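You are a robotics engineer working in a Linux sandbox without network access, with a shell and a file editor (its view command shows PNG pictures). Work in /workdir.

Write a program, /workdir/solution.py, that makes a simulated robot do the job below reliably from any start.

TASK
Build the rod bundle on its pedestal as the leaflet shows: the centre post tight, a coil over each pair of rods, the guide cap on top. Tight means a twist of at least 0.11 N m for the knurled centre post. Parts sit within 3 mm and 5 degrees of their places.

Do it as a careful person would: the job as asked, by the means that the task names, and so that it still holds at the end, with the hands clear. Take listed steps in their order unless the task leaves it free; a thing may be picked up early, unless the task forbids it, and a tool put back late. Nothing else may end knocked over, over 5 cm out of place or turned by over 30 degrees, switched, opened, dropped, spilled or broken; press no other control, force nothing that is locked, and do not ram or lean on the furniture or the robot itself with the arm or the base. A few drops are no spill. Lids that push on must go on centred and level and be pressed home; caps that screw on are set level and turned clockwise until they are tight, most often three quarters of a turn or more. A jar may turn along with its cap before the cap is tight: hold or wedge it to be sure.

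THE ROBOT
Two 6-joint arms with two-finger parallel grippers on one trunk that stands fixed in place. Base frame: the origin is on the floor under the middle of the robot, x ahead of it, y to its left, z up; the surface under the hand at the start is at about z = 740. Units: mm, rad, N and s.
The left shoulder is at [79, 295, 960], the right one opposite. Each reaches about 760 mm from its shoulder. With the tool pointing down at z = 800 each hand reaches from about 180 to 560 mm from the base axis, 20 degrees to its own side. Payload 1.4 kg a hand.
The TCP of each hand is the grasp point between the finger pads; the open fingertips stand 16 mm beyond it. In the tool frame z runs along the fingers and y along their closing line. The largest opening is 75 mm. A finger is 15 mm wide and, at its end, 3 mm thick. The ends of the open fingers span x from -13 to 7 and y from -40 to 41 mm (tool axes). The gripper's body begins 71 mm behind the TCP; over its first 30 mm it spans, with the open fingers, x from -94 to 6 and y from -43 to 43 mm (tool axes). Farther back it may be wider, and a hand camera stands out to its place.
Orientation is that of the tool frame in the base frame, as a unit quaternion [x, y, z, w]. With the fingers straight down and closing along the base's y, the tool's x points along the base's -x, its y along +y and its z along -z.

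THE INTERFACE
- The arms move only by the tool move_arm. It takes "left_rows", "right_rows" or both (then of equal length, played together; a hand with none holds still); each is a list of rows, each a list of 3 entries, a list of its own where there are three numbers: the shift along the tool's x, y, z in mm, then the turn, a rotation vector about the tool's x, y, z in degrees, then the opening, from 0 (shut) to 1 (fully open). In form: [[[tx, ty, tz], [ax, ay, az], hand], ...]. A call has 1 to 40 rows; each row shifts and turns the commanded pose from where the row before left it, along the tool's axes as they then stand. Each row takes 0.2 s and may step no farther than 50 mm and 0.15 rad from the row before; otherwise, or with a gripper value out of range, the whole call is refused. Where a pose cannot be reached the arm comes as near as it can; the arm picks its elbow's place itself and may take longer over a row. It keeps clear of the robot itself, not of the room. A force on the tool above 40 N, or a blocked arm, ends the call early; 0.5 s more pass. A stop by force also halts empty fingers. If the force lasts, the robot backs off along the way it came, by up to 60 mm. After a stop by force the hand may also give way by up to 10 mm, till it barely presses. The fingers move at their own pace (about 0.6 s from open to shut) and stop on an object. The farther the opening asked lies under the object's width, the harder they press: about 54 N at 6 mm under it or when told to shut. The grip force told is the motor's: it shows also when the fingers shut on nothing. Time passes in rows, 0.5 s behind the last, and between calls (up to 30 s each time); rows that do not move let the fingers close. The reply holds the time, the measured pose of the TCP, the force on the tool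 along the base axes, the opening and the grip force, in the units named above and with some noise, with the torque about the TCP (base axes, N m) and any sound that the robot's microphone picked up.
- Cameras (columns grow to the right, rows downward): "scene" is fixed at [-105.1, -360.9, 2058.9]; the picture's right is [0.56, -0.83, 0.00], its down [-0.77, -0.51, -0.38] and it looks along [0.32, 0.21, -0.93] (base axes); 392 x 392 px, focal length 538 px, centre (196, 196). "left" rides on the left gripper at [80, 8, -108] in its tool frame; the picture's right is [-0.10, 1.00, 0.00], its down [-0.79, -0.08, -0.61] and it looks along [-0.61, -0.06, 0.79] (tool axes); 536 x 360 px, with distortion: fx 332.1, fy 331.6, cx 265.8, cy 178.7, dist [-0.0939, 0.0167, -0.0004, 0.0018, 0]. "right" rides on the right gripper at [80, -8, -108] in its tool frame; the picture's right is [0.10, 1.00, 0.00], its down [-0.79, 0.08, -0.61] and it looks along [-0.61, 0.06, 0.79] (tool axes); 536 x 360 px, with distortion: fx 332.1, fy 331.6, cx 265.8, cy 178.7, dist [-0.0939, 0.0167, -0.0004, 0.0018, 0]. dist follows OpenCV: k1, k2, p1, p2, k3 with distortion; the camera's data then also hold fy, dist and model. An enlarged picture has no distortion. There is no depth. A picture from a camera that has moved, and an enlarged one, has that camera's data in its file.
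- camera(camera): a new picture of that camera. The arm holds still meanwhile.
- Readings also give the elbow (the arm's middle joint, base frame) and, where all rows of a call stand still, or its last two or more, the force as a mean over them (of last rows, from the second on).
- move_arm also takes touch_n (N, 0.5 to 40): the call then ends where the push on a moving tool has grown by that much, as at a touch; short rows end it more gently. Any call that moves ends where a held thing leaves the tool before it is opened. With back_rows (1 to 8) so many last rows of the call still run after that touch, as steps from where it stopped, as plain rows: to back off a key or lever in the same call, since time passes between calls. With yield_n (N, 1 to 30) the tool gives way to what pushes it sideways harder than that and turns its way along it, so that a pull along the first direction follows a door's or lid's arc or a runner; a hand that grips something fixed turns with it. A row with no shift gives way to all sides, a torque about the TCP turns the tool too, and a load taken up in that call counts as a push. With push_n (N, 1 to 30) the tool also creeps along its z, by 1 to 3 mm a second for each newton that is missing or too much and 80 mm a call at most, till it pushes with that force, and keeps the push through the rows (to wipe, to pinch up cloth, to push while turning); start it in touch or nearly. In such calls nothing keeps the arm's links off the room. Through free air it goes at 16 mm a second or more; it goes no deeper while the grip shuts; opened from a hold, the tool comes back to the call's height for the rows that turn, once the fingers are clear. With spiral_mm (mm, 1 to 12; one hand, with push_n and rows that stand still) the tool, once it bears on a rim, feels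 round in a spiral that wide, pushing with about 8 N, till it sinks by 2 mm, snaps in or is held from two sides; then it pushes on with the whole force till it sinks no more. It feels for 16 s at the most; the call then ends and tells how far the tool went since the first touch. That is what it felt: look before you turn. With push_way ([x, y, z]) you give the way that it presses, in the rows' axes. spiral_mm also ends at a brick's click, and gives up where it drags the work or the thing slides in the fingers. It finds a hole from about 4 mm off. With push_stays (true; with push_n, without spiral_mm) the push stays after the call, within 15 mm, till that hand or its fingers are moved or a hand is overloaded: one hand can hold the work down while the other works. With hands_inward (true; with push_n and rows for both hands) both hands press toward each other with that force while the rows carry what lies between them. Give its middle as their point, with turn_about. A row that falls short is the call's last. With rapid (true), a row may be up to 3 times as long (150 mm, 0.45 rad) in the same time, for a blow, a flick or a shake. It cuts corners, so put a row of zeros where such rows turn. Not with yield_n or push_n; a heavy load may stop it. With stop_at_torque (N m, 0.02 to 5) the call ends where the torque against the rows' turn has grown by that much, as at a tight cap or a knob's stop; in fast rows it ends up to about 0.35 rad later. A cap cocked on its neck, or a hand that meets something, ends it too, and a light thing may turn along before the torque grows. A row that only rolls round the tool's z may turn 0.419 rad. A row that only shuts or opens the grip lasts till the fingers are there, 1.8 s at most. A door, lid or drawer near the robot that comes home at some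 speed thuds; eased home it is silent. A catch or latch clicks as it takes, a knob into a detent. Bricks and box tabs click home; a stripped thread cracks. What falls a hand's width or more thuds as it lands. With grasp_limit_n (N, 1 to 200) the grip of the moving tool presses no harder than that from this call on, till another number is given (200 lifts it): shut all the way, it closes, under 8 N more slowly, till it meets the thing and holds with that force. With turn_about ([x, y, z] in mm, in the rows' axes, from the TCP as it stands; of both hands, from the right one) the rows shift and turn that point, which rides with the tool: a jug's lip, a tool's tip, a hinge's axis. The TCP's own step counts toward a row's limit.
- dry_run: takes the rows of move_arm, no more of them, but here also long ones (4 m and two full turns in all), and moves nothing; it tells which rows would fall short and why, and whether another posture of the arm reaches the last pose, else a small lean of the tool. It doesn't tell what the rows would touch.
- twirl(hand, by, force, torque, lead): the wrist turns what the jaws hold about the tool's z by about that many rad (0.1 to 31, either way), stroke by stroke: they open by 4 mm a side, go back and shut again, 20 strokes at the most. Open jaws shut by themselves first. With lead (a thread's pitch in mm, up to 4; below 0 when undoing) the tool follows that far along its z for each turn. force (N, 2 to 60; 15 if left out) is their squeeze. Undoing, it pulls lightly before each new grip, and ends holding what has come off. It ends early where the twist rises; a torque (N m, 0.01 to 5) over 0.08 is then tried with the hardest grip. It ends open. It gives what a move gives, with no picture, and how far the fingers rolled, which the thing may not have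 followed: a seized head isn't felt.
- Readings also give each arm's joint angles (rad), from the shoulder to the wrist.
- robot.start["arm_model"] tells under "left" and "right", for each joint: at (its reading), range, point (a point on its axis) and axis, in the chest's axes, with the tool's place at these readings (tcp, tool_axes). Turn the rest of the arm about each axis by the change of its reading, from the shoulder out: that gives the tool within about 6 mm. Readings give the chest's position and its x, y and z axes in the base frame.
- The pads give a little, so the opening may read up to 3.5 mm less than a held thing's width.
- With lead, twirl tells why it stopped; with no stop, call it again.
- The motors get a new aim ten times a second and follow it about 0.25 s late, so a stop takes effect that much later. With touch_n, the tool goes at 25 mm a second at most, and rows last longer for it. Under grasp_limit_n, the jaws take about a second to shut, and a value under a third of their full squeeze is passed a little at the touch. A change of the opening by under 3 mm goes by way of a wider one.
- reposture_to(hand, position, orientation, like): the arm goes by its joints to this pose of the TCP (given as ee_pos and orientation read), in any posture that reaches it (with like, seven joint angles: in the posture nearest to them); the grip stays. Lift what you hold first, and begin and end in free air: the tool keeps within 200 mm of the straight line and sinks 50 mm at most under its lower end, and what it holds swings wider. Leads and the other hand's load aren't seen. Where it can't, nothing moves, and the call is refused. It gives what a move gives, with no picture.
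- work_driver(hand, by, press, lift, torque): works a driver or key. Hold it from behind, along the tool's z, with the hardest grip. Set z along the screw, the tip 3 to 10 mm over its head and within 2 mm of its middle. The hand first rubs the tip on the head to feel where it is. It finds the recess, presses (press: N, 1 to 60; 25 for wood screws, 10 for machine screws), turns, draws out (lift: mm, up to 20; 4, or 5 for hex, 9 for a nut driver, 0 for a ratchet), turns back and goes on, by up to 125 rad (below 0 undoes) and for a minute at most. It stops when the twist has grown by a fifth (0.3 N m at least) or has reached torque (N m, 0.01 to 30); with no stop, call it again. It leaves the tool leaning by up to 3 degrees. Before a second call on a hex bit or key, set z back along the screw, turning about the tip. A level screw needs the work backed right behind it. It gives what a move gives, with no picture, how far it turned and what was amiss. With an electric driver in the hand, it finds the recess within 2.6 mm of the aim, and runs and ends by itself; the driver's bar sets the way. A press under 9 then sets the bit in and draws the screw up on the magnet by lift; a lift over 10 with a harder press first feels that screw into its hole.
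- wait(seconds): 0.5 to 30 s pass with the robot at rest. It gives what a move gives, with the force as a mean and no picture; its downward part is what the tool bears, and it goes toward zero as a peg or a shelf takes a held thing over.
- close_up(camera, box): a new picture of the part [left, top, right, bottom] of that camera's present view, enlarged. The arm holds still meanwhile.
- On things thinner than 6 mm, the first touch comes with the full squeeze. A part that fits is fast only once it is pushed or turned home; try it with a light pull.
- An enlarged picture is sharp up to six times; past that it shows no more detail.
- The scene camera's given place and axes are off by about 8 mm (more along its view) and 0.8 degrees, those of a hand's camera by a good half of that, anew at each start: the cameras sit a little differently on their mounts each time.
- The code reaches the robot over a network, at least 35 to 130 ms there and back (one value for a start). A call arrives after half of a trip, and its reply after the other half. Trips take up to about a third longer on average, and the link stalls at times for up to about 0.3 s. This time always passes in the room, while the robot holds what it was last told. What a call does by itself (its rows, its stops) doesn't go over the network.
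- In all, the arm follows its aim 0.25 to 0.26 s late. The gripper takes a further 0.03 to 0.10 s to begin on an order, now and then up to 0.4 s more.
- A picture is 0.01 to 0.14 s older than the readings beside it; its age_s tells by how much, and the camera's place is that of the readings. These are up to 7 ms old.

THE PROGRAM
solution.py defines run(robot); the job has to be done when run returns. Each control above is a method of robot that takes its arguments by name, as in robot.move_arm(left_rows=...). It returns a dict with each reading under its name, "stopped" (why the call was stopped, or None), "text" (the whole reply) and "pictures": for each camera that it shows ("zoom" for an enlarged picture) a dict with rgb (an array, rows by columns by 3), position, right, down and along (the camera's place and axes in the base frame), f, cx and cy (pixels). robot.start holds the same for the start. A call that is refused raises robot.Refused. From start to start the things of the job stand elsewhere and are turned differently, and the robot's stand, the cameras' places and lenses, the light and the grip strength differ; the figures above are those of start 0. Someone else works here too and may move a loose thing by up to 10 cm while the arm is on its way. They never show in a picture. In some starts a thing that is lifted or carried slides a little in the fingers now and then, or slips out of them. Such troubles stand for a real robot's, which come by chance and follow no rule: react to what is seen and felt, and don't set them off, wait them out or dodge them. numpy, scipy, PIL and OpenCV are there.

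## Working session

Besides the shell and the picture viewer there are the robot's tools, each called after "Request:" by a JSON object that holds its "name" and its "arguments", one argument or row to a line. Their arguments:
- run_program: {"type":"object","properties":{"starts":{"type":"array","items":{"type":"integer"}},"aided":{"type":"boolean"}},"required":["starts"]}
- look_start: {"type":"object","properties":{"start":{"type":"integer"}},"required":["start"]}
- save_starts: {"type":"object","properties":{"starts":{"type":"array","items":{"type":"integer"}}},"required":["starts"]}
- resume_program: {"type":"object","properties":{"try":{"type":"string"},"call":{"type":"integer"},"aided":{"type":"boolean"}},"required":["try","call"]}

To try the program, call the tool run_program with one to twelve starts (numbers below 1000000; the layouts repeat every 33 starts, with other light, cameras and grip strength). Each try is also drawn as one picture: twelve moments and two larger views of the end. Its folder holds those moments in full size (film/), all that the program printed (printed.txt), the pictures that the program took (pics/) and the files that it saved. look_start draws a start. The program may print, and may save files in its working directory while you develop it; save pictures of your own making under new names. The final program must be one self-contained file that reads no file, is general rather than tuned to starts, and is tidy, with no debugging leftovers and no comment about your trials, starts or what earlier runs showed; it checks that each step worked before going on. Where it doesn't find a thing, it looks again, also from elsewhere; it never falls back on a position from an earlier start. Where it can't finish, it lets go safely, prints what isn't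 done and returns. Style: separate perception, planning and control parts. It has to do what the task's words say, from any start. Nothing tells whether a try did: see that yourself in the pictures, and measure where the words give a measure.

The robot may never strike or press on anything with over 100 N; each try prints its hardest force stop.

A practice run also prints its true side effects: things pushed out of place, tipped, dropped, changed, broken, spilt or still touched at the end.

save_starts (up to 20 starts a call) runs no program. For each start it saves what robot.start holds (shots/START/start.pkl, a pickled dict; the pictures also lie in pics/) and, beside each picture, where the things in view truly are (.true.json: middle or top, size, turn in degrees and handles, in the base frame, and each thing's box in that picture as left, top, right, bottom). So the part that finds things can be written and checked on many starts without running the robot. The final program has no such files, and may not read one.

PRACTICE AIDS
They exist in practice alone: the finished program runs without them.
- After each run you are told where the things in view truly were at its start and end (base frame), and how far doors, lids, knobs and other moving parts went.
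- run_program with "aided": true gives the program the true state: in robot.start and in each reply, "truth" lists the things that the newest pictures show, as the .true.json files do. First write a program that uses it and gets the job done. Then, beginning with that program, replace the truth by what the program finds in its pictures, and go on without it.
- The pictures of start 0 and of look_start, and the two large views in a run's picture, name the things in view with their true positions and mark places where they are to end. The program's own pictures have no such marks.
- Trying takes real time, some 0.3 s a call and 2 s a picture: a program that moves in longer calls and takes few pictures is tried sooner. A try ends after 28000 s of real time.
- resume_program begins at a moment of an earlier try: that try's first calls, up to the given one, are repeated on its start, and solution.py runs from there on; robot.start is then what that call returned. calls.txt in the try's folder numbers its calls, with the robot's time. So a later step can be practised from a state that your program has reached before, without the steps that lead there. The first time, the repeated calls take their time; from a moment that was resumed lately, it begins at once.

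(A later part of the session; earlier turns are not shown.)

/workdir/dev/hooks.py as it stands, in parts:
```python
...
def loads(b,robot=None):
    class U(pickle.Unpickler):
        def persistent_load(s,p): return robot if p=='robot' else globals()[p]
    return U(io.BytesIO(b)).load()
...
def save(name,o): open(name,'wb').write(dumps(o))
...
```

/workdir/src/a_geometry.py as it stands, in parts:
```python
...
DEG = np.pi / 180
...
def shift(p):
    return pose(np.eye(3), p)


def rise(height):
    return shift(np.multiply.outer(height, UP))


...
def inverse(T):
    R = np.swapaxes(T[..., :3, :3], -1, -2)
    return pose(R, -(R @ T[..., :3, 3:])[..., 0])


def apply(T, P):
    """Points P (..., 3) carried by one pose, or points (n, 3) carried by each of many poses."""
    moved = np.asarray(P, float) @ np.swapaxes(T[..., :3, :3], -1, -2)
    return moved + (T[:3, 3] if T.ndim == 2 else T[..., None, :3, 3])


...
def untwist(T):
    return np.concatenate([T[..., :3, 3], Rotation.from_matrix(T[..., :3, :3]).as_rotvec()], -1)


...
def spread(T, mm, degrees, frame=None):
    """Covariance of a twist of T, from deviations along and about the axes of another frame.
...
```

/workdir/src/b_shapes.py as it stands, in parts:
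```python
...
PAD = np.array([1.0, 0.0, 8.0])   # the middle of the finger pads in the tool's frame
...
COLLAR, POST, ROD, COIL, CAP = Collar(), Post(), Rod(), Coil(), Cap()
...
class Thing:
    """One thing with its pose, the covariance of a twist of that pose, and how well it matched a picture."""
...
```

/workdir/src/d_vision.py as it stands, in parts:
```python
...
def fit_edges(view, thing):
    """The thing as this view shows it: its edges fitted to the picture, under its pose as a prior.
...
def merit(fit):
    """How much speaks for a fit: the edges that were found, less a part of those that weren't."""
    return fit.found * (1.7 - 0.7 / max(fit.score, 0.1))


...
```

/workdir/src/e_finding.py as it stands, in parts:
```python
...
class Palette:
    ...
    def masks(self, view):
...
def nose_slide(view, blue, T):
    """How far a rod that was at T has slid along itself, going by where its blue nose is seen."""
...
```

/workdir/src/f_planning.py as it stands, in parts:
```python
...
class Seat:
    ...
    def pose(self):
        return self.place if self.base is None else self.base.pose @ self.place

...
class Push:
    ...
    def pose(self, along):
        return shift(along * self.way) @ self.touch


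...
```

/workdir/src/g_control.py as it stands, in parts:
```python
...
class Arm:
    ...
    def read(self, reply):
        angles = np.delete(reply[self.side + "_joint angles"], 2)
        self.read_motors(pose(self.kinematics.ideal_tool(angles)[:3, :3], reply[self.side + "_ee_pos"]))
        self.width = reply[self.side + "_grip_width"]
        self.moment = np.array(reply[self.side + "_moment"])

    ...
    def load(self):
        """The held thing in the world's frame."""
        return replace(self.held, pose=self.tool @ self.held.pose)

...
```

View /workdir/runs/040_start107/film.png

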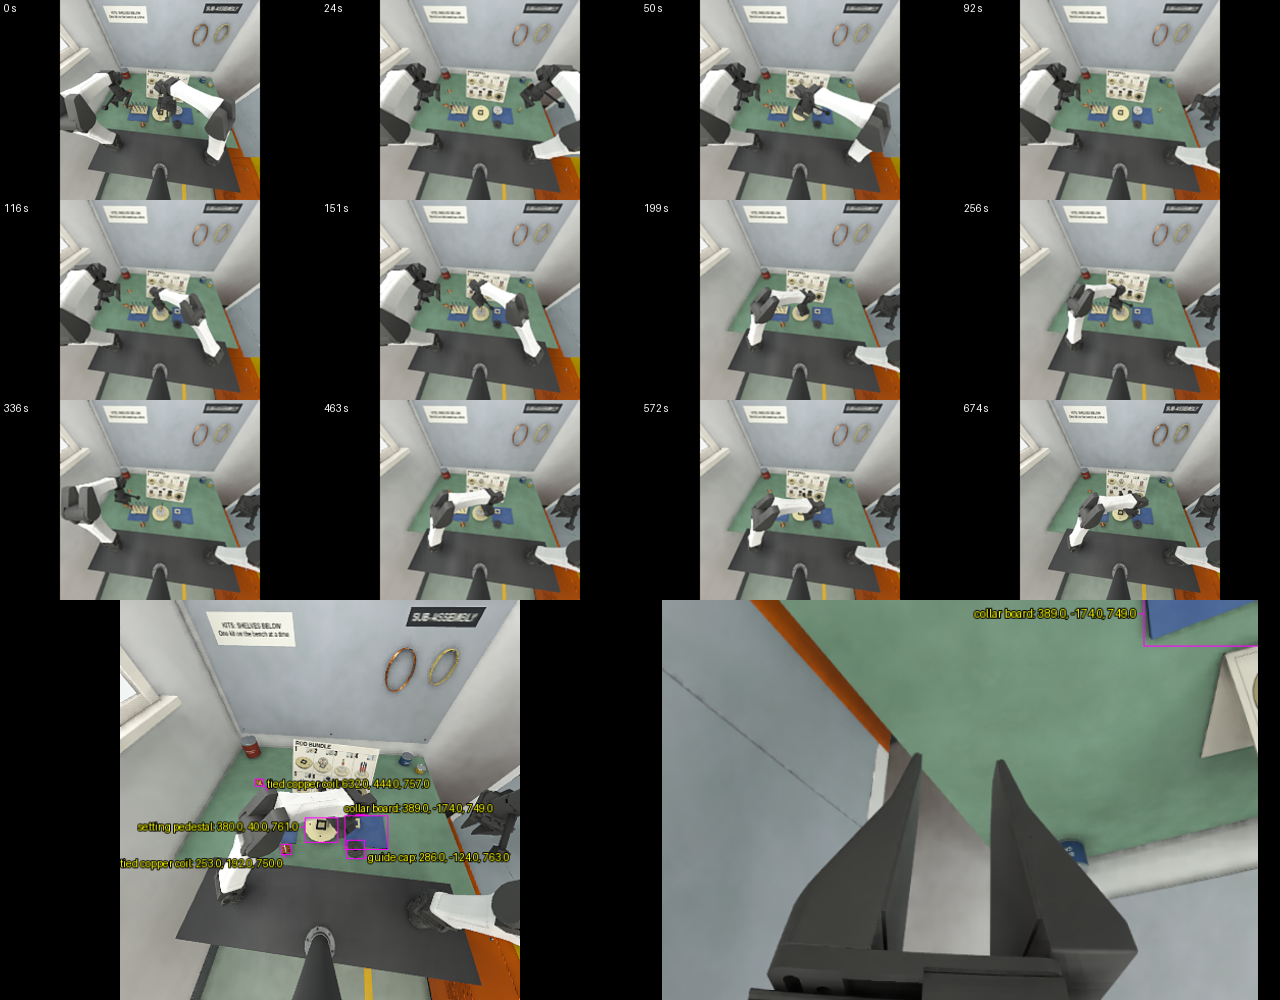

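```bash
cd /workdir && cat dev/tr.py dev/show.py; python - <<'E'
import pickle,numpy as np
np.set_printoptions(precision=1,suppress=True,linewidth=200)
start,log=pickle.load(open('/workdir/runs/040_start107/log.pkl','rb'))
for i in range(211,258):
    n,k,r=log[i]
    rods=[t for t in r['truth'] if t['name']=='blue-tipped rod' and np.hypot(t['centre'][0]-370,t['centre'][1]-12)<13]
    col=[t for t in r['truth'] if t['name']=='rod collar']
    print(i+1,n,len(k.get('left_rows',[])),np.array(r.get('left_ee_pos',[0])),r.get('left_grip_width'),[(t['centre'],t['tilt']) for t in rods],[(t['centre'],t['tilt']) for t in col])
E
python dev/show.py runs/040_start107 217-231 held
```

```text
import pickle,sys,numpy as np
start,log=pickle.load(open(sys.argv[1]+'/log.pkl','rb')); name=sys.argv[2]; off=int(sys.argv[3]) if len(sys.argv)>3 else 0
for i,(n,k,r) in enumerate(log):
    if 'truth' in r:
        T=r['truth']
        if isinstance(T,dict): T=[t for v in T.values() for t in (v['things'] if isinstance(v,dict) else v)]
        out=[f"{np.round(t['centre'],1)} y{t['yaw']} t{t.get('tilt')}" for t in T if name in t['name']]
        if out: print(off+i+1,round(r.get('t',0)),' | '.join(out))
exec(open('/workdir/dev/lib.py').read())
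N=loads(open(sys.argv[1]+'/notes.pkl','rb').read())
if len(sys.argv)>2:
    lo,hi=map(int,sys.argv[2].split('-')); N=[n for n in N if lo<=n[1]<=hi]
if len(sys.argv)>3: N=[n for n in N if n[0] in sys.argv[3].split(',')]
sheet([label(draw(v,th,1.),f'{n} {tag} {th.score if th else 0:.2f}') for tag,n,v,th,*_ in N[:12]],3)
212 move_arm 1 [376.  277.6 857.3] 6.6 [] [([380.0, 40.0, 805.0], 0)]
213 move_arm 1 [375.9 278.1 857.2] 6.6 [] [([380.0, 40.0, 805.0], 0)]
214 move_arm 5 [374.  277.9 899.3] 6.5 [] [([380.0, 40.0, 805.0], 0)]
215 move_arm 40 [346.2 108.3 938.4] 6.5 [] [([380.0, 40.0, 805.0], 0)]
216 move_arm 21 [368.   10.5 943.1] 6.5 [([370.0, 15.0, 891.0], 1)] [([380.0, 40.0, 805.0], 0)]
217 close_up 0 [0] None [([370.0, 15.0, 891.0], 1)] [([380.0, 40.0, 805.0], 0)]
218 move_arm 7 [363.9   2.7 917.2] 6.5 [([368.0, 9.0, 866.0], 2)] [([380.0, 40.0, 805.0], 0)]
219 close_up 0 [0] None [([368.0, 9.0, 866.0], 2)] [([380.0, 40.0, 805.0], 0)]
220 move_arm 8 [365.5   7.3 909.1] 6.5 [([369.0, 12.0, 858.0], 1)] [([380.0, 40.0, 805.0], 0)]
221 close_up 0 [0] None [([369.0, 12.0, 858.0], 1)] [([380.0, 40.0, 805.0], 0)]
222 move_arm 1 [365.5   7.1 901.6] 6.5 [([369.0, 12.0, 850.0], 1)] [([380.0, 40.0, 805.0], 0)]
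223 close_up 0 [0] None [([369.0, 12.0, 850.0], 1)] [([380.0, 40.0, 805.0], 0)]
224 move_arm 2 [365.8   6.7 897.3] 6.5 [([369.0, 12.0, 846.0], 1)] [([380.0, 40.0, 805.0], 0)]
225 move_arm 4 [365.2   9.6 928.9] 6.5 [([367.0, 14.0, 876.0], 1)] [([380.0, 40.0, 805.0], 0)]
226 move_arm 3 [361.5   2.8 935.1] 6.5 [([369.0, 11.0, 882.0], 6)] [([380.0, 40.0, 805.0], 0)]
227 close_up 0 [0] None [([369.0, 11.0, 882.0], 6)] [([380.0, 40.0, 805.0], 0)]
228 move_arm 7 [359.4   1.5 916.7] 6.5 [([368.0, 10.0, 866.0], 6)] [([380.0, 40.0, 805.0], 0)]
229 close_up 0 [0] None [([368.0, 10.0, 866.0], 6)] [([380.0, 40.0, 805.0], 0)]
230 move_arm 8 [359.2   3.3 916.1] 6.5 [([366.0, 10.0, 865.0], 6)] [([380.0, 40.0, 805.0], 0)]
231 close_up 0 [0] None [([366.0, 10.0, 865.0], 6)] [([380.0, 40.0, 805.0], 0)]
232 move_arm 8 [363.    6.3 916.9] 6.5 [([370.0, 13.0, 866.0], 6)] [([380.0, 40.0, 805.0], 0)]
233 close_up 0 [0] None [([370.0, 13.0, 866.0], 6)] [([380.0, 40.0, 805.0], 0)]
234 move_arm 9 [355.    0.5 908.4] 6.5 [([364.0, 9.0, 857.0], 6)] [([380.0, 40.0, 805.0], 0)]
235 close_up 0 [0] None [([364.0, 9.0, 857.0], 6)] [([380.0, 40.0, 805.0], 0)]
236 move_arm 1 [355.3   0.4 907.5] 6.5 [([364.0, 9.0, 857.0], 6)] [([380.0, 40.0, 805.0], 0)]
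237 close_up 0 [0] None [([364.0, 9.0, 856.0], 6)] [([380.0, 40.0, 805.0], 0)]
238 move_arm 9 [355.1   0.3 908.6] 6.5 [([364.0, 9.0, 857.0], 6)] [([380.0, 40.0, 805.0], 0)]
239 close_up 0 [0] None [([364.0, 9.0, 857.0], 6)] [([380.0, 40.0, 805.0], 0)]
240 move_arm 8 [356.2   2.  908.8] 6.5 [([364.0, 10.0, 857.0], 6)] [([380.0, 40.0, 805.0], 0)]
241 close_up 0 [0] None [([364.0, 10.0, 857.0], 6)] [([380.0, 40.0, 805.0], 0)]
242 move_arm 8 [359.2   2.6 916.4] 6.5 [([366.0, 9.0, 865.0], 6)] [([380.0, 40.0, 805.0], 0)]
243 close_up 0 [0] None [([366.0, 9.0, 865.0], 6)] [([380.0, 40.0, 805.0], 0)]
244 move_arm 8 [353.1   3.  917. ] 6.5 [([361.0, 11.0, 866.0], 7)] [([380.0, 40.0, 805.0], 0)]
245 close_up 0 [0] None [([361.0, 11.0, 866.0], 7)] [([380.0, 40.0, 805.0], 0)]
246 move_arm 8 [355.   -0.6 908.5] 6.5 [([364.0, 9.0, 857.0], 7)] [([380.0, 40.0, 805.0], 0)]
247 close_up 0 [0] None [([364.0, 9.0, 857.0], 7)] [([380.0, 40.0, 805.0], 0)]
248 move_arm 1 [354.9  -0.9 907.9] 6.5 [([364.0, 9.0, 856.0], 7)] [([380.0, 40.0, 805.0], 0)]
249 close_up 0 [0] None [([364.0, 9.0, 856.0], 7)] [([380.0, 40.0, 805.0], 0)]
250 move_arm 3 [355.3   2.2 916.7] 6.5 [([364.0, 11.0, 864.0], 6)] [([378.0, 43.0, 810.0], 7)]
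251 move_arm 7 [362.3   1.6 925. ] 6.5 [([368.0, 8.0, 872.0], 3)] [([381.0, 37.0, 813.0], 12)]
252 close_up 0 [0] None [([368.0, 8.0, 872.0], 2)] [([380.0, 37.0, 813.0], 12)]
253 move_arm 1 [358.8   3.1 930.3] 6.5 [([363.0, 10.0, 877.0], 2)] [([376.0, 38.0, 816.0], 15)]
254 move_arm 2 [357.9   3.5 930.2] 6.5 [([362.0, 10.0, 877.0], 2)] [([375.0, 38.0, 815.0], 15)]
255 move_arm 7 [363.8   4.2 947.5] 6.7 [([365.0, 7.0, 895.0], 2)] [([376.0, 36.0, 815.0], 13)]
256 close_up 0 [0] None [([365.0, 7.0, 895.0], 2)] [([376.0, 36.0, 815.0], 13)]
257 move_arm 1 [363.7   4.1 947.5] 6.7 [([365.0, 7.0, 895.0], 1)] [([376.0, 36.0, 815.0], 13)]
258 move_arm 3 [358.1   5.1 936.2] 6.7 [([363.0, 12.0, 883.0], 3)] [([376.0, 36.0, 815.0], 13)]
```

View /workdir/v/a.png

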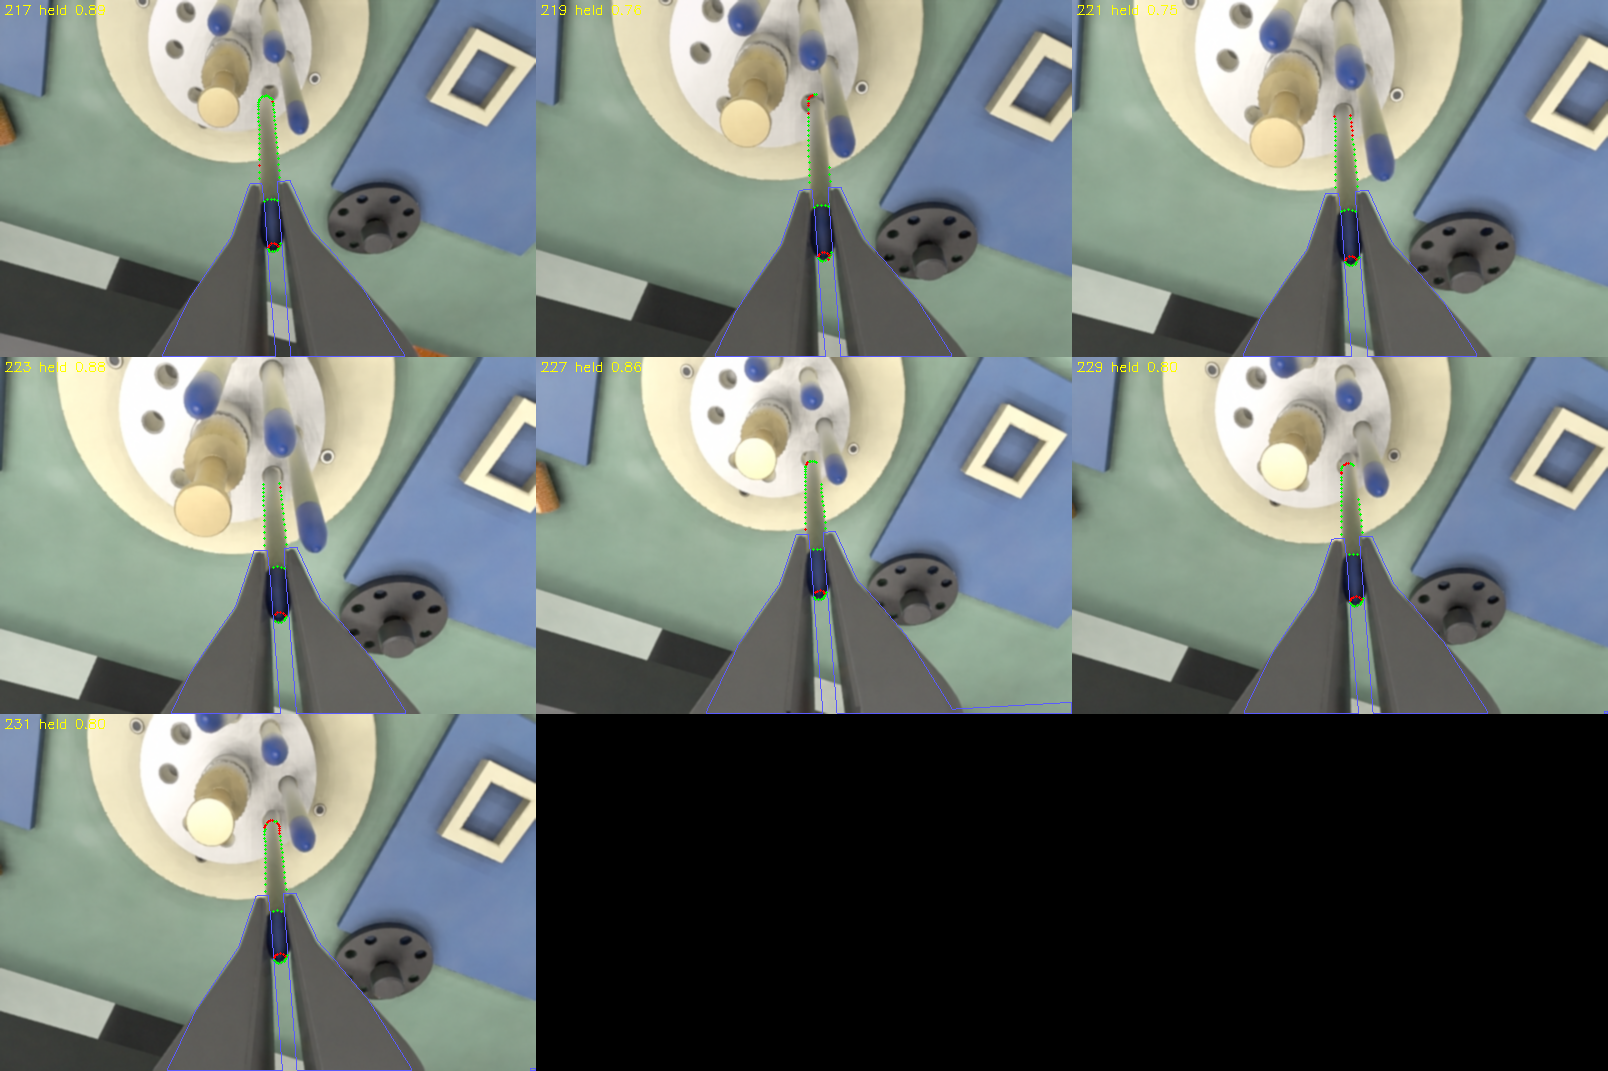

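```bash
cd /workdir && cat src/d_vision.py | sed -n 1,169p; grep -n "def pinched" -B2 -A95 src/e_finding.py
```

```text
# =====================================================================================
# Perception: pictures and the fitting of shapes to them
# =====================================================================================
def camera_pose(picture):
    axes = np.array([picture["right"], picture["down"], picture["along"]]).T
    return pose(Rotation.from_matrix(axes).as_matrix(), picture["position"])


class View:
    """An undistorted picture, the pose of its camera, which pixels are hidden, and what may hide more."""

    blockers = ()
    exact = False  # whether the camera's pose was put right by things in the picture

    def __init__(self, picture, camera):
        self.image = cv2.GaussianBlur(picture["rgb"].astype(np.float32), (0, 0), 0.8)
        self.focal, self.centre = picture["f"], np.array([picture["cx"], picture["cy"]]) - 0.5
        self.camera = camera
        self.hidden = np.zeros(self.image.shape[:2], np.uint8)

    @property
    def eye(self):
        return self.camera[:3, 3]

    def project(self, P):
        local = apply(inverse(self.camera), P)
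        return local[..., :2] / np.maximum(local[..., 2:], 1) * self.focal + self.centre

    def rays(self, pixels):
        flat = (np.asarray(pixels, float) - self.centre) / self.focal
        return unit(np.concatenate([flat, np.ones(flat.shape[:-1] + (1,))], -1)) @ self.camera[:3, :3].T

    def at_height(self, pixels, z):
        rays = self.rays(pixels)
        return self.eye + rays * (z - self.eye[2]) / np.minimum(rays[..., 2:], -1e-3)

    def scale(self, point):
        """Pixels per mm at a point."""
        return self.focal / max(apply(inverse(self.camera), point)[2], 1)

    def silhouette(self, pieces):
        mask = np.zeros_like(self.hidden)
        for piece in pieces:
            outline = cv2.convexHull(np.int32(np.clip(self.project(piece), -2e4, 2e4) * 16))
            cv2.fillConvexPoly(mask, outline, 1, shift=4)
        return mask

    def without(self, pieces, border=2):
        """The same view, with what these convex pieces cover counted as hidden."""
        other = copy(self)
        other.hidden = self.hidden | cv2.dilate(self.silhouette(pieces), np.ones((2 * border + 1,) * 2, np.uint8))
        return other

    def among(self, things):
        """The same view, with these things hiding whatever lies behind or within them."""
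        other = copy(self)
        other.blockers = things
        return other

    def patch(self, layer, point, mm, pixels):
        """A small square view around a point, and a layer of this picture as it lies in that view."""
        other, factor = copy(self), pixels / (mm * self.scale(point))
        offset = pixels / 2 - self.project(point) * factor
        other.focal, other.centre = self.focal * factor, self.centre * factor + offset
        other.hidden = np.zeros((pixels, pixels), np.uint8)
        smooth = cv2.GaussianBlur(np.float32(layer), (0, 0), 0.4 / factor)
        return other, cv2.warpAffine(smooth, np.c_[np.eye(2) * factor, offset], (pixels, pixels))

    def lookup(self, layer, pixels, outside=0):
        x, y = np.moveaxis(np.rint(pixels).astype(int), -1, 0)
        rows, columns = layer.shape
        inside = (x > 2) & (x < columns - 3) & (y > 2) & (y < rows - 3)
        return np.where(inside, layer[y.clip(0, rows - 1), x.clip(0, columns - 1)], outside)

    def shows(self, P):
        return self.lookup(self.hidden, self.project(P), 1) == 0


def visible_edges(view, shape, T):
    eye = apply(inverse(T), view.eye)
    edges = shape.edges(eye)
    edges = edges[view.shows(apply(T, edges[:, :3]))]
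    steps = np.r_[0.7, 1.5, 2.5, 4, 6, 8:60:3.0][:, None]
    toward_eye = edges[:, None, :3] + unit(eye - edges[:, :3])[:, None] * steps
    edges = edges[(shape.distance(toward_eye) > -0.12).all(1)]
    steps = np.arange(2, 150, 4.0)
    P = apply(T, edges[:, :3])
    toward_eye, free = P[:, None] + unit(view.eye - P)[:, None] * steps[:, None], np.ones(len(P), bool)
    for thing in view.blockers if len(P) else ():
        if distance(toward_eye[::4, ::2], thing.middle).min() < thing.shape.size / 2 + 10:
            free &= (thing.distance(toward_eye) > np.minimum(0.1 * steps - 0.7, 1.5)).all(1)
    return edges[free]


def match_edges(view, T, edges, window, shadowed=False):
    """Seeks each edge along its normal in the picture; gives the place, the normal and a weight.

    A shadowed thing is told from green or blue ground by its hue alone."""
    pixels = view.project(apply(T, edges[:, :3]))
    normal = unit((edges[:, 3:6] @ (inverse(view.camera) @ T)[:3, :3].T)[:, :2])
    offsets = np.arange(-window - 1, window + 1.01, 0.5)
    across = pixels[:, None] + normal[:, None] * offsets[:, None]
    along = normal[:, None, ::-1] * (-1.5, 1.5)
    profile = sum(cv2.remap(view.image, np.float32(across + k * along), None, cv2.INTER_CUBIC,
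                            borderMode=cv2.BORDER_REPLICATE) for k in (-1, 0, 1)) / 3
    slope, offsets = profile[:, 2:] - profile[:, :-2], offsets[1:-1]
    strength = np.linalg.norm(slope, axis=2) / 1.7
    if shadowed:
        hue = 100 * np.log(np.maximum(profile[..., 1], 5) / np.maximum(profile[..., 0], 5))
        strength = np.where(hue.max(1, keepdims=True) > 12, hue[:, 2:] - hue[:, :-2], strength)
    strength = np.where(edges[:, 6:].any(1)[:, None], np.einsum("nkc,nc->nk", slope, edges[:, 6:]), strength)
    before, middle, after = strength[:, :-2], strength[:, 1:-1], strength[:, 2:]
    peaks = np.where((middle >= after) & (middle > before), np.maximum(middle, 0), 0)
    best = np.arange(len(edges)), np.argmax(np.sqrt(peaks) * np.exp(-0.5 * (offsets[1:-1] / window) ** 2), 1)
    refinement = 0.25 * (before - after)[best] / np.minimum((before - 2 * middle + after)[best], -1e-6)
    found = pixels + normal * (offsets[1:-1][best[1]] + refinement.clip(-0.5, 0.5))[:, None]
    return found, normal, np.where(peaks[best] > 1.2, np.minimum(peaks[best] / 4, 1), 0)


def fit_edges(view, thing):
    """The thing as this view shows it: its edges fitted to the picture, under its pose as a prior.

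    A seventh unknown takes up the blur that makes all outlines look a little wider or narrower."""
    shape, T, swell = thing.shape, thing.pose, 0.0
    scale = view.scale(apply(T, shape.middle))
    prior = np.zeros((7, 7))
    prior[:6, :6], prior[6, 6] = np.linalg.inv(thing.cov), (0.25 + shape.blur * scale) ** -2
    doubt = np.sqrt(np.trace(thing.cov[:3, :3]) / 3 + np.trace(thing.cov[3:, 3:]) / 3 * (shape.size / 4) ** 2)
    widest = np.clip(2 * doubt * scale, 4, np.clip(shape.size * scale / 12, 4, 22))
    for window in np.r_[np.geomspace(widest, 2, 3 + int(widest / 5)), 2]:
        edges = visible_edges(view, shape, T)
        if len(edges) < 12:
            return Thing(shape, thing.pose, thing.cov)
        found, normal, weight = match_edges(view, T, edges, window, shape is ROD and T[2, 2] < 0.6)
        for tolerance in np.maximum(window / np.array([1, 1.75, 2.5]), 0.8):
            to_camera = inverse(view.camera) @ T
            P = apply(to_camera, edges[:, :3])
            error = ((found - view.project(apply(T, edges[:, :3]))) * normal).sum(1) - swell
            slope = np.c_[normal, -(normal * P[:, :2]).sum(1) / P[:, 2]] * view.focal / P[:, 2:] @ to_camera[:3, :3]
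            J = np.c_[slope, np.cross(edges[:, :3], slope), np.ones(len(P))]
            w = weight / (1 + (error / tolerance) ** 2) ** 2 / tolerance ** 2
            information = J.T @ (J * w[:, None]) + prior
            so_far = np.r_[untwist(inverse(thing.pose) @ T), swell]
            step = np.linalg.solve(information, J.T @ (w * error) - prior @ so_far)
            T, swell = T @ twist(step[:6]), swell + step[6]
    met = (weight > 0.3) & (abs(error) < 1.2)
    return Thing(shape, T, np.linalg.inv(information)[:6, :6], float(met.mean()), int(met.sum()))


def merit(fit):
    """How much speaks for a fit: the edges that were found, less a part of those that weren't."""
    return fit.found * (1.7 - 0.7 / max(fit.score, 0.1))


def refit(view, thing, mm, degrees):
    """The thing as a further view shows it, given that it may seem to have moved by so much."""
    return fit_edges(view, Thing(thing.shape, thing.pose, thing.cov + spread(thing.pose, mm, degrees)))


def refit_nearby(view, thing, mm, degrees):
    """The same; where the fit is poor, the thing is also sought a little aside."""
    best = refit(view, thing, mm, degrees)
    if best.score < 0.75:
        fits = [refit(view, replace(thing, pose=shift(aside) @ thing.pose), mm, degrees)
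                for aside in np.vstack([circle(3.5, (0, 0, 0), 6), circle(7, (0, 0, 0), 10)])]
        best = max([best] + fits, key=lambda fit: merit(fit) - distance(fit.middle, thing.middle))
    return best
337-
338-
339:def pinched(shape, T, frame):
340-    """A part that was at T in the tool's frame, once the pads have squared and centred it."""
341-    point = apply(frame, PAD)
342-    T = turned_about(T, aligning(T[:3, 2], T[:3, 2] * (1, 0, 1)), apply(T, point))
343-    T = shift(-apply(T, point) * (0, 1, 0)) @ T
344-    return Thing(shape, T, spread(T, (1.5, 0.5, 1.0), (1.0, 2.5, 2.5), shift(PAD)))
345-
346-
347-def nose_slide(view, blue, T):
348-    """How far a rod that was at T has slid along itself, going by where its blue nose is seen."""
349-    heights, slides = np.arange(92.5, 126), np.arange(-25.0, 13)
350-    radii = np.interp(heights, (ROD.TAPER, ROD.LENGTH), (ROD.RADIUS, ROD.TIP))
351-    facing = unit(apply(inverse(T), view.eye) * (1, 1, 0))
352-    P = apply(T @ rise(slides), np.outer(radii, facing) + np.outer(heights, UP))
353-    seen, nose = view.lookup(blue, view.project(P)), (heights > ROD.NOSE) & (heights < ROD.LENGTH)
354-    votes = np.where(nose, 2 * seen - view.shows(P), -seen).sum(1)
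355-    best = np.argmax(votes)
356-    return slides[best] if votes[best] > max(votes[abs(slides) < 2].max() + 2, 6) else 0.0
357-
358-
359-def fit_held(view, masks, tool, held):
360-    """The part in a hand, in the tool's frame.  Where it isn't as before, it is sought slid and swung."""
361-    T = tool @ held.pose
362-    loose = spread(T, (2, 0.5, 2), (1, 4, 3), tool @ shift(PAD))
363-    slid = nose_slide(view, masks["blue"], T) if held.shape is ROD else 0.0
364-    T = T @ rise(slid)
365-    best = fit_edges(view, Thing(held.shape, T, loose if slid else held.cov + loose / 50))
366-    slides = (0,) if held.shape is ROD else range(-15, 16, 5)
367-    for enough, gain, slides, swings in ((0.93, 6, (0,), (0,)), (0.7, 15, slides, range(-30, 31, 6))):
368-        if best.score < enough:
369-            pads, axis = apply(tool, PAD), np.r_[0, 0, 0, tool[:3, 1]]
370-            starts = [turned_about(T @ rise(float(slide)), twist(axis * swing * DEG), pads)
371-                      for slide, swing in zip(*grid(slides, swings))]
372-            fit = max((fit_edges(view, Thing(held.shape, start, loose)) for start in starts), key=merit)
373-            fit = fit_edges(view, Thing(held.shape, fit.pose, loose))
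374-            if merit(fit) > merit(best) + gain and fit.found > best.found + gain / 2:
375-                best = fit
376-    return replace(best, pose=inverse(tool) @ best.pose)
377-
378-
379-def foot_on(view, T, level):
380-    """Where a rod near pose T meets a light face at a level: going down the rod, the first step to brighter."""
381-    eye = apply(inverse(T), view.eye)
382-    rim = circle(ROD.RADIUS - 0.5, (0, 0, 0), 36)
383-    feet = T @ rise((level - T[2, 3]) / T[2, 2] + np.arange(12, -12, -0.2))
384-    pixels = view.project(apply(feet, rim[unit(rim) @ unit(eye * (1, 1, 0)) > 0.6]))
385-    light = cv2.remap(colour_features(view.image)[2], np.float32(pixels), None, cv2.INTER_LINEAR,
386-                      borderMode=cv2.BORDER_REPLICATE).mean(1)
387-    steps = light[6:] - light[:-6]
388-    peaks = 4 + np.flatnonzero((steps[1:-1] >= steps[:-2]) & (steps[1:-1] > steps[2:])
389-                               & (steps[1:-1] > max(0.1, 0.4 * steps.max())))
390-    if not len(peaks) or view.lookup(view.hidden, pixels[max(peaks[0] - 12, 0):peaks[0] + 5]).any():
391-        return None
392-    return view.at_height(view.project(feet[peaks[0], :3, 3]), level)
393-
394-
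395-def with_foot_at(T, foot):
396-    """The pose of a held rod, swung and slid in the pads so that its lower end is at a point."""
397-    swung = turned_about(T, aligning(T[:3, 3] - PAD, foot - PAD), PAD)
398-    return pose(swung[:3, :3], foot)
399-
400-
401-@dataclass
402-class Sighting:
403-    """The pedestal as fitted in the frame of a tool, and the joint angles at the time."""
404-
405-    kinematics: Kinematics
406-    joints: np.ndarray
407-    pedestal: Thing
408-
409-
410-def calibrate(sightings):
411-    """Fits the errors of the arms so that all sightings agree on a level pedestal; gives that pedestal."""
412-    groups = []
413-    first = sightings[0].kinematics.tool(sightings[0].joints) @ sightings[0].pedestal.pose
414-    start = np.r_[first[:2, 3], np.arctan2(first[1, 0], first[0, 0])]
415-    for kinematics in {sighting.kinematics: None for sighting in sightings}:
416-        own = [sighting for sighting in sightings if sighting.kinematics is kinematics]
417-        q = np.array([sighting.joints for sighting in own])
418-        seen, weights = [], []
419-        for sighting, tool in zip(own, kinematics.tool(q)):
420-            T = sighting.pedestal.pose
421-            quarter = QUARTERS[np.argmax((tool @ T @ QUARTERS)[:, :3, 0] @ first[:3, 0])]
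422-            cov = sighting.pedestal.cov + spread(T, 0.35, 0.12)
423-            seen.append((T, inverse(quarter)))
424-            weights.append(np.linalg.cholesky(np.linalg.inv(cov)).T)
425-        groups.append((kinematics, q, kinematics.gravity_torque(q), *np.swapaxes(seen, 0, 1), np.array(weights)))
426-
427-    def pedestal_pose(x):
428-        return shift((x[0], x[1], TABLE_Z + PEDESTAL.HEIGHT)) @ turn("z", x[2])
429-
430-    def residuals(x):
431-        parts = [x[3:]]
432-        for (kinematics, q, torque, seen, quarters, weights), errors in zip(groups, x[3:].reshape(-1, 24)):
433-            kinematics.errors = errors * kinematics.ERROR_SIZE
434-            miss = untwist(inverse(kinematics.tool(q, torque) @ seen) @ pedestal_pose(x) @ quarters)
```

```bash
cd /workdir && grep -n "class Rod" -A48 src/b_shapes.py; cat > dev/q29.py <<'E'
exec(open('/workdir/dev/lib.py').read())
# collect rod carries with truth
out=[]
for run in sys.argv[1:]:
    off=0
    if ':' in run: run,off=run.split(':'); off=int(off)
    N=loads(open(run+'/notes.pkl','rb').read()); start,log=pickle.load(open(run+'/log.pkl','rb'))
    cps=sorted(glob.glob(run+'/job_*.pkl')) or sorted(glob.glob('runs/033_start63/job_*.pkl'))
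    n,job=loads(open(cps[0],'rb').read(),None)
    carry=None
    for tag,n,v,th,ex in N:
        if tag=='above': carry=None
        if tag!='held' or th.shape is not ROD: continue
        tool,prev=ex[0]; r=log[n-1-off][2]; side=log[n-1-off][1]['camera']
        arm=[a for a in job.arms if a.side==side][0]
        rods=[t for t in r['truth'] if t['name']=='blue-tipped rod']
        if not rods: continue
        tcp=tool[:3,3]; t=max((t for t in rods if np.hypot(*(t['centre']-th.middle)[:2])<25),key=lambda t:t['centre'][2]-0.2*np.hypot(*(t['centre']-th.middle)[:2]),default=None)
        if t is None: continue
        if carry is None: carry=[]; out.append((run,carry))
        carry.append(dict(n=n,v=v,blue=arm.palette.masks(v)['blue'],tool=tool,prev=prev,fit=th,true=np.array(t['centre']),tilt=t['tilt']))
save('v/carries.pkl',out); print(len(out),sum(len(c) for _,c in out))
for run,c in out:
    d=[(x['fit'].middle-x['true'])[2] for x in c]
    if np.ptp(d)>2.5: print(run,c[0]['n'],np.round(d[:14],1),[x['tilt'] for x in c[:14]],[round(x['fit'].tilt/DEG) for x in c[:14]])
E
python dev/q29.py runs/030_start84 runs/030_start91 runs/032_start42 runs/033_start49 runs/033_start54 runs/033_start63 runs/038_start63:239 runs/040_start102 runs/040_start107 runs/040_start111; ls runs | tail -22
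```

```text
285:class Rod(Shape):
286-    """Origin in the middle of the lower end; the blue nose is at the top."""
287-
288-    name, colour, count = "rod", "blue", 8
289-    RADIUS, LENGTH, NOSE, TAPER, TIP = 3.7, 120.0, 100.0, 113.0, 1.5
290-    BLUE = 109.0  # the middle of the nose
291-    cones = ((RADIUS, 0, RADIUS, TAPER), (RADIUS, TAPER, TIP, LENGTH))
292-    blur = 0.15
293-    weight, play = 0.5, (0.4, (1.2, 1.2, 0.1))
294-    grips = tuple(Grip(height, 7.4, (100 - height) / 60, pitches=range(-20, 91, 10))
295-                  for height in (100, 88, 76, 64, 52))
296-    # A rod on the table is taken with the very corners of the fingertips.
297-    grips += tuple(Grip(height, 7.4, 2, (0 if pitch > 0 else 180,), (pitch,),
298-                        (1.3 - (4.7 if pitch % 180 < 90 else 6) * abs(np.cos(pitch * DEG))) / abs(np.sin(pitch * DEG)))
299-                   for height in (15, 40, 64, 82, 100)
300-                   for pitch in (-116, -103, -90, -80, -70, -60, -50, 64, 72, 80, 90, 103, 116, 130))
301-    alike = resting(range(0, 360, 15))
302-
303-    def edges(self, eye):
304-        count = 4 + int(60 * min(angle_between(-eye, UP * self.NOSE - eye), 0.5))
305-        return np.vstack([flank_edges((self.RADIUS, 0, self.RADIUS, self.NOSE), eye, count),
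306-                          flank_edges((self.RADIUS, self.NOSE, self.RADIUS, self.TAPER), eye, 5, LESS_BLUE),
307-                          flank_edges((self.RADIUS, self.TAPER, self.TIP, self.LENGTH), eye, 4, LESS_BLUE),
308-                          ring_edge(self.TIP, UP * self.LENGTH, 12, eye, LESS_BLUE, UP),
309-                          ring_edge(self.RADIUS, UP * self.NOSE, 20, eye, LESS_BLUE, -UP),
310-                          ring_edge(self.RADIUS, (0, 0, 0), 24, eye)])
311-
312-
313-class Coil(Shape):
314-    """A flat tube along z, wide along y; origin in its middle."""
315-
316-    name, colour, count = "coil", "copper", 4
317-    OUTER, INNER, HALF, ROUNDING, TAPE = 9.75, 6.0, 17.0, 1.8, 2.0
318-    postures = np.vstack([resting(range(0, 180, 12)), resting((0,), (90,), range(0, 180, 12))])
319-    upsets = resting((45, 90, 135), (90,), range(0, 180, 15))
320-    any_postures = all_ways(range(0, 180, 20), 90)
321-    blur, peck = 0.2, (7.0, 1.0)
322-    grips = tuple(Grip(height, width, cost, spins, range(-180, 180, 10), depth)
323-                  for width, spins in ((39, range(0, 360, 180)), (19.5, range(90, 360, 180)))
324-                  for height, depth, cost in ((7, 8, 0), (0, 5, 1), (-7, 8, 1)))
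325-    grips += tuple(Grip(height, 2 * 17, 2, (0, 180), range(-180, 180, 15), 5, 90) for height in (-8, 0, 8))
326-    weight, play, limits = 0.5, ((1.5, 1.5, 0.5), (0.7, 0.7, 5)), (2.35, 2.9 * DEG)
327-    alike, foot = resting((0, 180), (0, 180)), -UP * HALF
328-
329-    def outline(self, radius, z):
330-        ring = circle(radius, UP * z, 24)
331-        return ring + np.outer(np.sign(ring[:, 1]), (0, PAIR_HALF, 0))
332-
333-    def convex_pieces(self):
73 357
runs/030_start84 215 [-0.6 -1.  -1.5 -0.8 -1.6 -2.5 -2.8 -2.4 -2.9 -3.2 -2.4 -1.3 -2.2 -0.7] [1, 0, 0, 0, 0, 0, 0, 0, 0, 0, 0, 3, 2, 2] [1, 1, 1, 2, 2, 4, 4, 4, 4, 4, 3, 2, 0, 0]
runs/030_start91 196 [ 3.3 -1.2 -1.1 -2.1 -2.6 -1.5] [4, 5, 2, 2, 2, 3] [0, 2, 2, 0, 1, 1]
runs/040_start107 217 [-0.5 -0.7  2.   6.3  7.5  5.1  6.   2.7  5.9  8.  10.9 10.1  9.   7.5] [1, 2, 1, 1, 6, 6, 6, 6, 6, 6, 6, 6, 6, 7] [0, 2, 2, 5, 1, 1, 1, 4, 1, 3, 3, 3, 3, 4]
runs/040_start111 231 [-0.5 -3.1 -1.8 -1.2 -1.5] [1, 1, 34, 0, 1] [1, 32, 35, 0, 0]
026_start25
027_start51
027_start58
028_start38
029_start66
030_start71
030_start84
030_start91
031_start71
032_start42
033_start49
033_start54
033_start63
034_start63
035_start63
036_start63
037_start63
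038_start63
039_start116
040_start102
040_start107
040_start111
```

```bash
cd /workdir && cat > dev/q30.py <<'E'
exec(open('/workdir/dev/lib.py').read())
C=loads(open('v/carries.pkl','rb').read())
for run,c in C:
    for j,x in enumerate(c[:30]):
        v,tool,held=x['v'],x['tool'],x['prev']
        T=tool@held.pose; loose=spread(T,(2,.5,2),(1,4,3),tool@shift(PAD)); slid=nose_slide(v,x['blue'],T); T=T@rise(slid)
        a=fit_edges(v,Thing(ROD,T,loose if slid else held.cov+loose/50))
        b=fit_edges(v,Thing(ROD,T,loose)); b=fit_edges(v,Thing(ROD,b.pose,loose))
        take=a.score<0.93 and merit(b)>merit(a)+6 and b.found>a.found+3
        big=(b if take else a).score<0.7
        if (take or slid or big) and not('107' in run and x['n']>250):
            f=lambda t:f"{t.score:.2f}/{t.found} dz {(t.middle-x['true'])[2]:.1f} tilt {t.tilt/DEG:.0f}"
            print(run[5:],x['n'],j,'slid',slid,'true tilt',x['tilt'],'footz %.0f'%T[2,3],'| prev dz %.1f'%(apply(tool@held.pose,ROD.middle)-x['true'])[2],'| tight',f(a),'| loose',f(b),'TAKE'*take,'BIG'*big,untwist(shift(-PAD)@inverse(tool)@b.pose@inverse(held.pose)@shift(PAD))[[0,2,4]]/(1,1,DEG))
E
python dev/q30.py
```

```text
030_start84 199 2 slid 0.0 true tilt 3 footz 798 | prev dz -0.1 | tight 0.59/32 dz -0.2 tilt 1 | loose 0.95/53 dz 0.0 tilt 3 TAKE  [ 0.63 -0.41  2.46]
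030_start84 225 5 slid 0.0 true tilt 0 footz 804 | prev dz -1.5 | tight 0.75/57 dz -1.7 tilt 2 | loose 0.85/66 dz -2.5 tilt 4 TAKE  [-0.93  1.37  1.92]
030_start84 235 10 slid 0.0 true tilt 0 footz 803 | prev dz -3.0 | tight 0.92/60 dz -3.1 tilt 4 | loose 0.92/67 dz -2.4 tilt 3 TAKE  [ 0.02 -0.2  -6.6 ]
030_start84 238 11 slid 0.0 true tilt 3 footz 823 | prev dz -1.4 | tight 0.88/64 dz -1.1 tilt 1 | loose 0.95/71 dz -1.4 tilt 2 TAKE  [ 0.22 -0.2   1.61]
030_start84 262 1 slid 0.0 true tilt 3 footz 796 | prev dz -0.3 | tight 0.70/38 dz -0.4 tilt 0 | loose 0.86/43 dz -0.1 tilt 4 TAKE  [-0.31  0.03 -4.25]
030_start84 280 1 slid 0.0 true tilt 3 footz 797 | prev dz -0.1 | tight 0.66/37 dz -0.0 tilt 1 | loose 0.87/46 dz 0.1 tilt 1 TAKE  [-0.36 -0.12 -2.03]
030_start91 201 2 slid 0.0 true tilt 2 footz 838 | prev dz 0.0 | tight 0.83/38 dz 0.5 tilt 1 | loose 0.90/44 dz -1.1 tilt 1 TAKE  [0.33 1.15 0.07]
030_start91 226 1 slid 0.0 true tilt 3 footz 796 | prev dz -0.7 | tight 0.67/22 dz -1.5 tilt 1 | loose 0.88/29 dz -1.6 tilt 2 TAKE  [0.87 0.39 1.48]
032_start42 276 4 slid 0.0 true tilt 2 footz 796 | prev dz -0.2 | tight 0.73/36 dz -0.1 tilt 1 | loose 0.87/45 dz -0.5 tilt 2 TAKE  [-0.16  0.55  2.81]
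032_start42 337 2 slid 0.0 true tilt 2 footz 804 | prev dz -2.4 | tight 0.82/49 dz -2.2 tilt 1 | loose 0.88/66 dz -2.0 tilt 1 TAKE  [ 0.52 -0.58  0.06]
033_start49 323 1 slid 0.0 true tilt 2 footz 798 | prev dz -1.1 | tight 0.76/39 dz -1.3 tilt 0 | loose 0.90/44 dz -0.6 tilt 1 TAKE  [ 0.27 -0.59 -1.26]
033_start54 283 0 slid 0.0 true tilt 1 footz 835 | prev dz 0.1 | tight 0.89/57 dz -0.6 tilt 3 | loose 0.97/64 dz -0.7 tilt 2 TAKE  [ 2.98 -0.81  2.63]
033_start63 190 1 slid 0.0 true tilt 2 footz 804 | prev dz -1.7 | tight 0.64/9 dz -1.6 tilt 0 | loose 0.69/9 dz -1.4 tilt 1  BIG [ 0.54 -0.6  -0.46]
033_start63 192 2 slid 0.0 true tilt 2 footz 804 | prev dz -2.2 | tight 0.64/9 dz -2.1 tilt 1 | loose 0.74/14 dz -1.9 tilt 1  BIG [ 0.58 -0.58 -0.18]
033_start63 212 0 slid -2.0 true tilt 1 footz 827 | prev dz -0.8 | tight 0.82/65 dz -2.2 tilt 1 | loose 0.80/63 dz -1.6 tilt 2   [ 3.63 -1.06 -0.69]
038_start63 307 1 slid 0.0 true tilt 2 footz 807 | prev dz 1.1 | tight 0.62/25 dz 1.0 tilt 1 | loose 0.88/35 dz 0.6 tilt 1 TAKE  [0.3  0.53 0.79]
040_start107 219 1 slid 2.0 true tilt 2 footz 807 | prev dz -1.3 | tight 0.76/35 dz -0.8 tilt 2 | loose 0.76/35 dz -1.4 tilt 2   [0.16 0.23 1.45]
040_start107 221 2 slid 4.0 true tilt 1 footz 801 | prev dz -0.6 | tight 0.75/36 dz 2.0 tilt 2 | loose 0.84/41 dz 2.1 tilt 2 TAKE  [ 1.42 -2.82 -3.03]
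040_start107 223 3 slid 6.0 true tilt 1 footz 798 | prev dz 1.9 | tight 0.88/36 dz 6.3 tilt 5 | loose 0.88/36 dz 6.4 tilt 5   [ 2.51 -4.5  -2.98]
040_start107 231 6 slid 0.0 true tilt 6 footz 811 | prev dz 5.9 | tight 0.75/44 dz 5.9 tilt 1 | loose 0.80/49 dz 3.7 tilt 4 TAKE  [-0.49  2.61  3.33]
040_start107 233 7 slid 0.0 true tilt 6 footz 811 | prev dz 5.4 | tight 0.77/44 dz 5.3 tilt 1 | loose 0.85/51 dz 2.7 tilt 4 TAKE  [-0.93  3.14  3.61]
040_start107 235 8 slid 4.0 true tilt 6 footz 804 | prev dz 3.1 | tight 0.85/39 dz 5.9 tilt 1 | loose 0.86/38 dz 6.2 tilt 0   [ 1.25 -3.33 -3.87]
040_start107 237 9 slid 4.0 true tilt 6 footz 806 | prev dz 6.2 | tight 0.75/45 dz 8.1 tilt 3 | loose 0.77/47 dz 7.5 tilt 3   [ 1.92 -0.85  2.18]
040_start107 239 10 slid 4.0 true tilt 6 footz 809 | prev dz 8.2 | tight 0.72/43 dz 11.0 tilt 3 | loose 0.75/45 dz 10.3 tilt 3   [ 0.68 -2.02  0.2 ]
040_start111 212 1 slid 0.0 true tilt 1 footz 794 | prev dz -1.6 | tight 0.00/0 dz -1.6 tilt 0 | loose 0.00/0 dz -1.6 tilt 0  BIG [-0.  0. -0.]
040_start111 231 0 slid 0.0 true tilt 1 footz 831 | prev dz -0.5 | tight 0.00/0 dz -0.5 tilt 1 | loose 0.00/0 dz -0.5 tilt 1  BIG [ 0.  0. -0.]
040_start111 233 1 slid 0.0 true tilt 1 footz 804 | prev dz -1.7 | tight 0.00/0 dz -1.7 tilt 0 | loose 0.00/0 dz -1.7 tilt 0  BIG [ 0. -0.  0.]
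040_start111 237 2 slid 0.0 true tilt 34 footz 787 | prev dz 0.5 | tight 0.15/6 dz 0.5 tilt 0 | loose 0.10/4 dz 0.5 tilt 0  BIG [ 0.25 -0.09  0.25]
040_start111 242 4 slid 0.0 true tilt 1 footz 754 | prev dz -1.5 | tight 0.00/0 dz -1.5 tilt 0 | loose 0.00/0 dz -1.5 tilt 0  BIG [ 0. -0.  0.]
040_start111 266 3 slid 0.0 true tilt 2 footz 796 | prev dz -0.9 | tight 0.75/30 dz -0.8 tilt 0 | loose 0.81/35 dz 0.6 tilt 1 TAKE  [ 0.81 -1.82 -0.88]
040_start111 284 1 slid 0.0 true tilt 3 footz 804 | prev dz -1.9 | tight 0.84/51 dz -1.8 tilt 1 | loose 0.92/55 dz -1.3 tilt 1 TAKE  [ 0.76 -0.89 -0.08]
```

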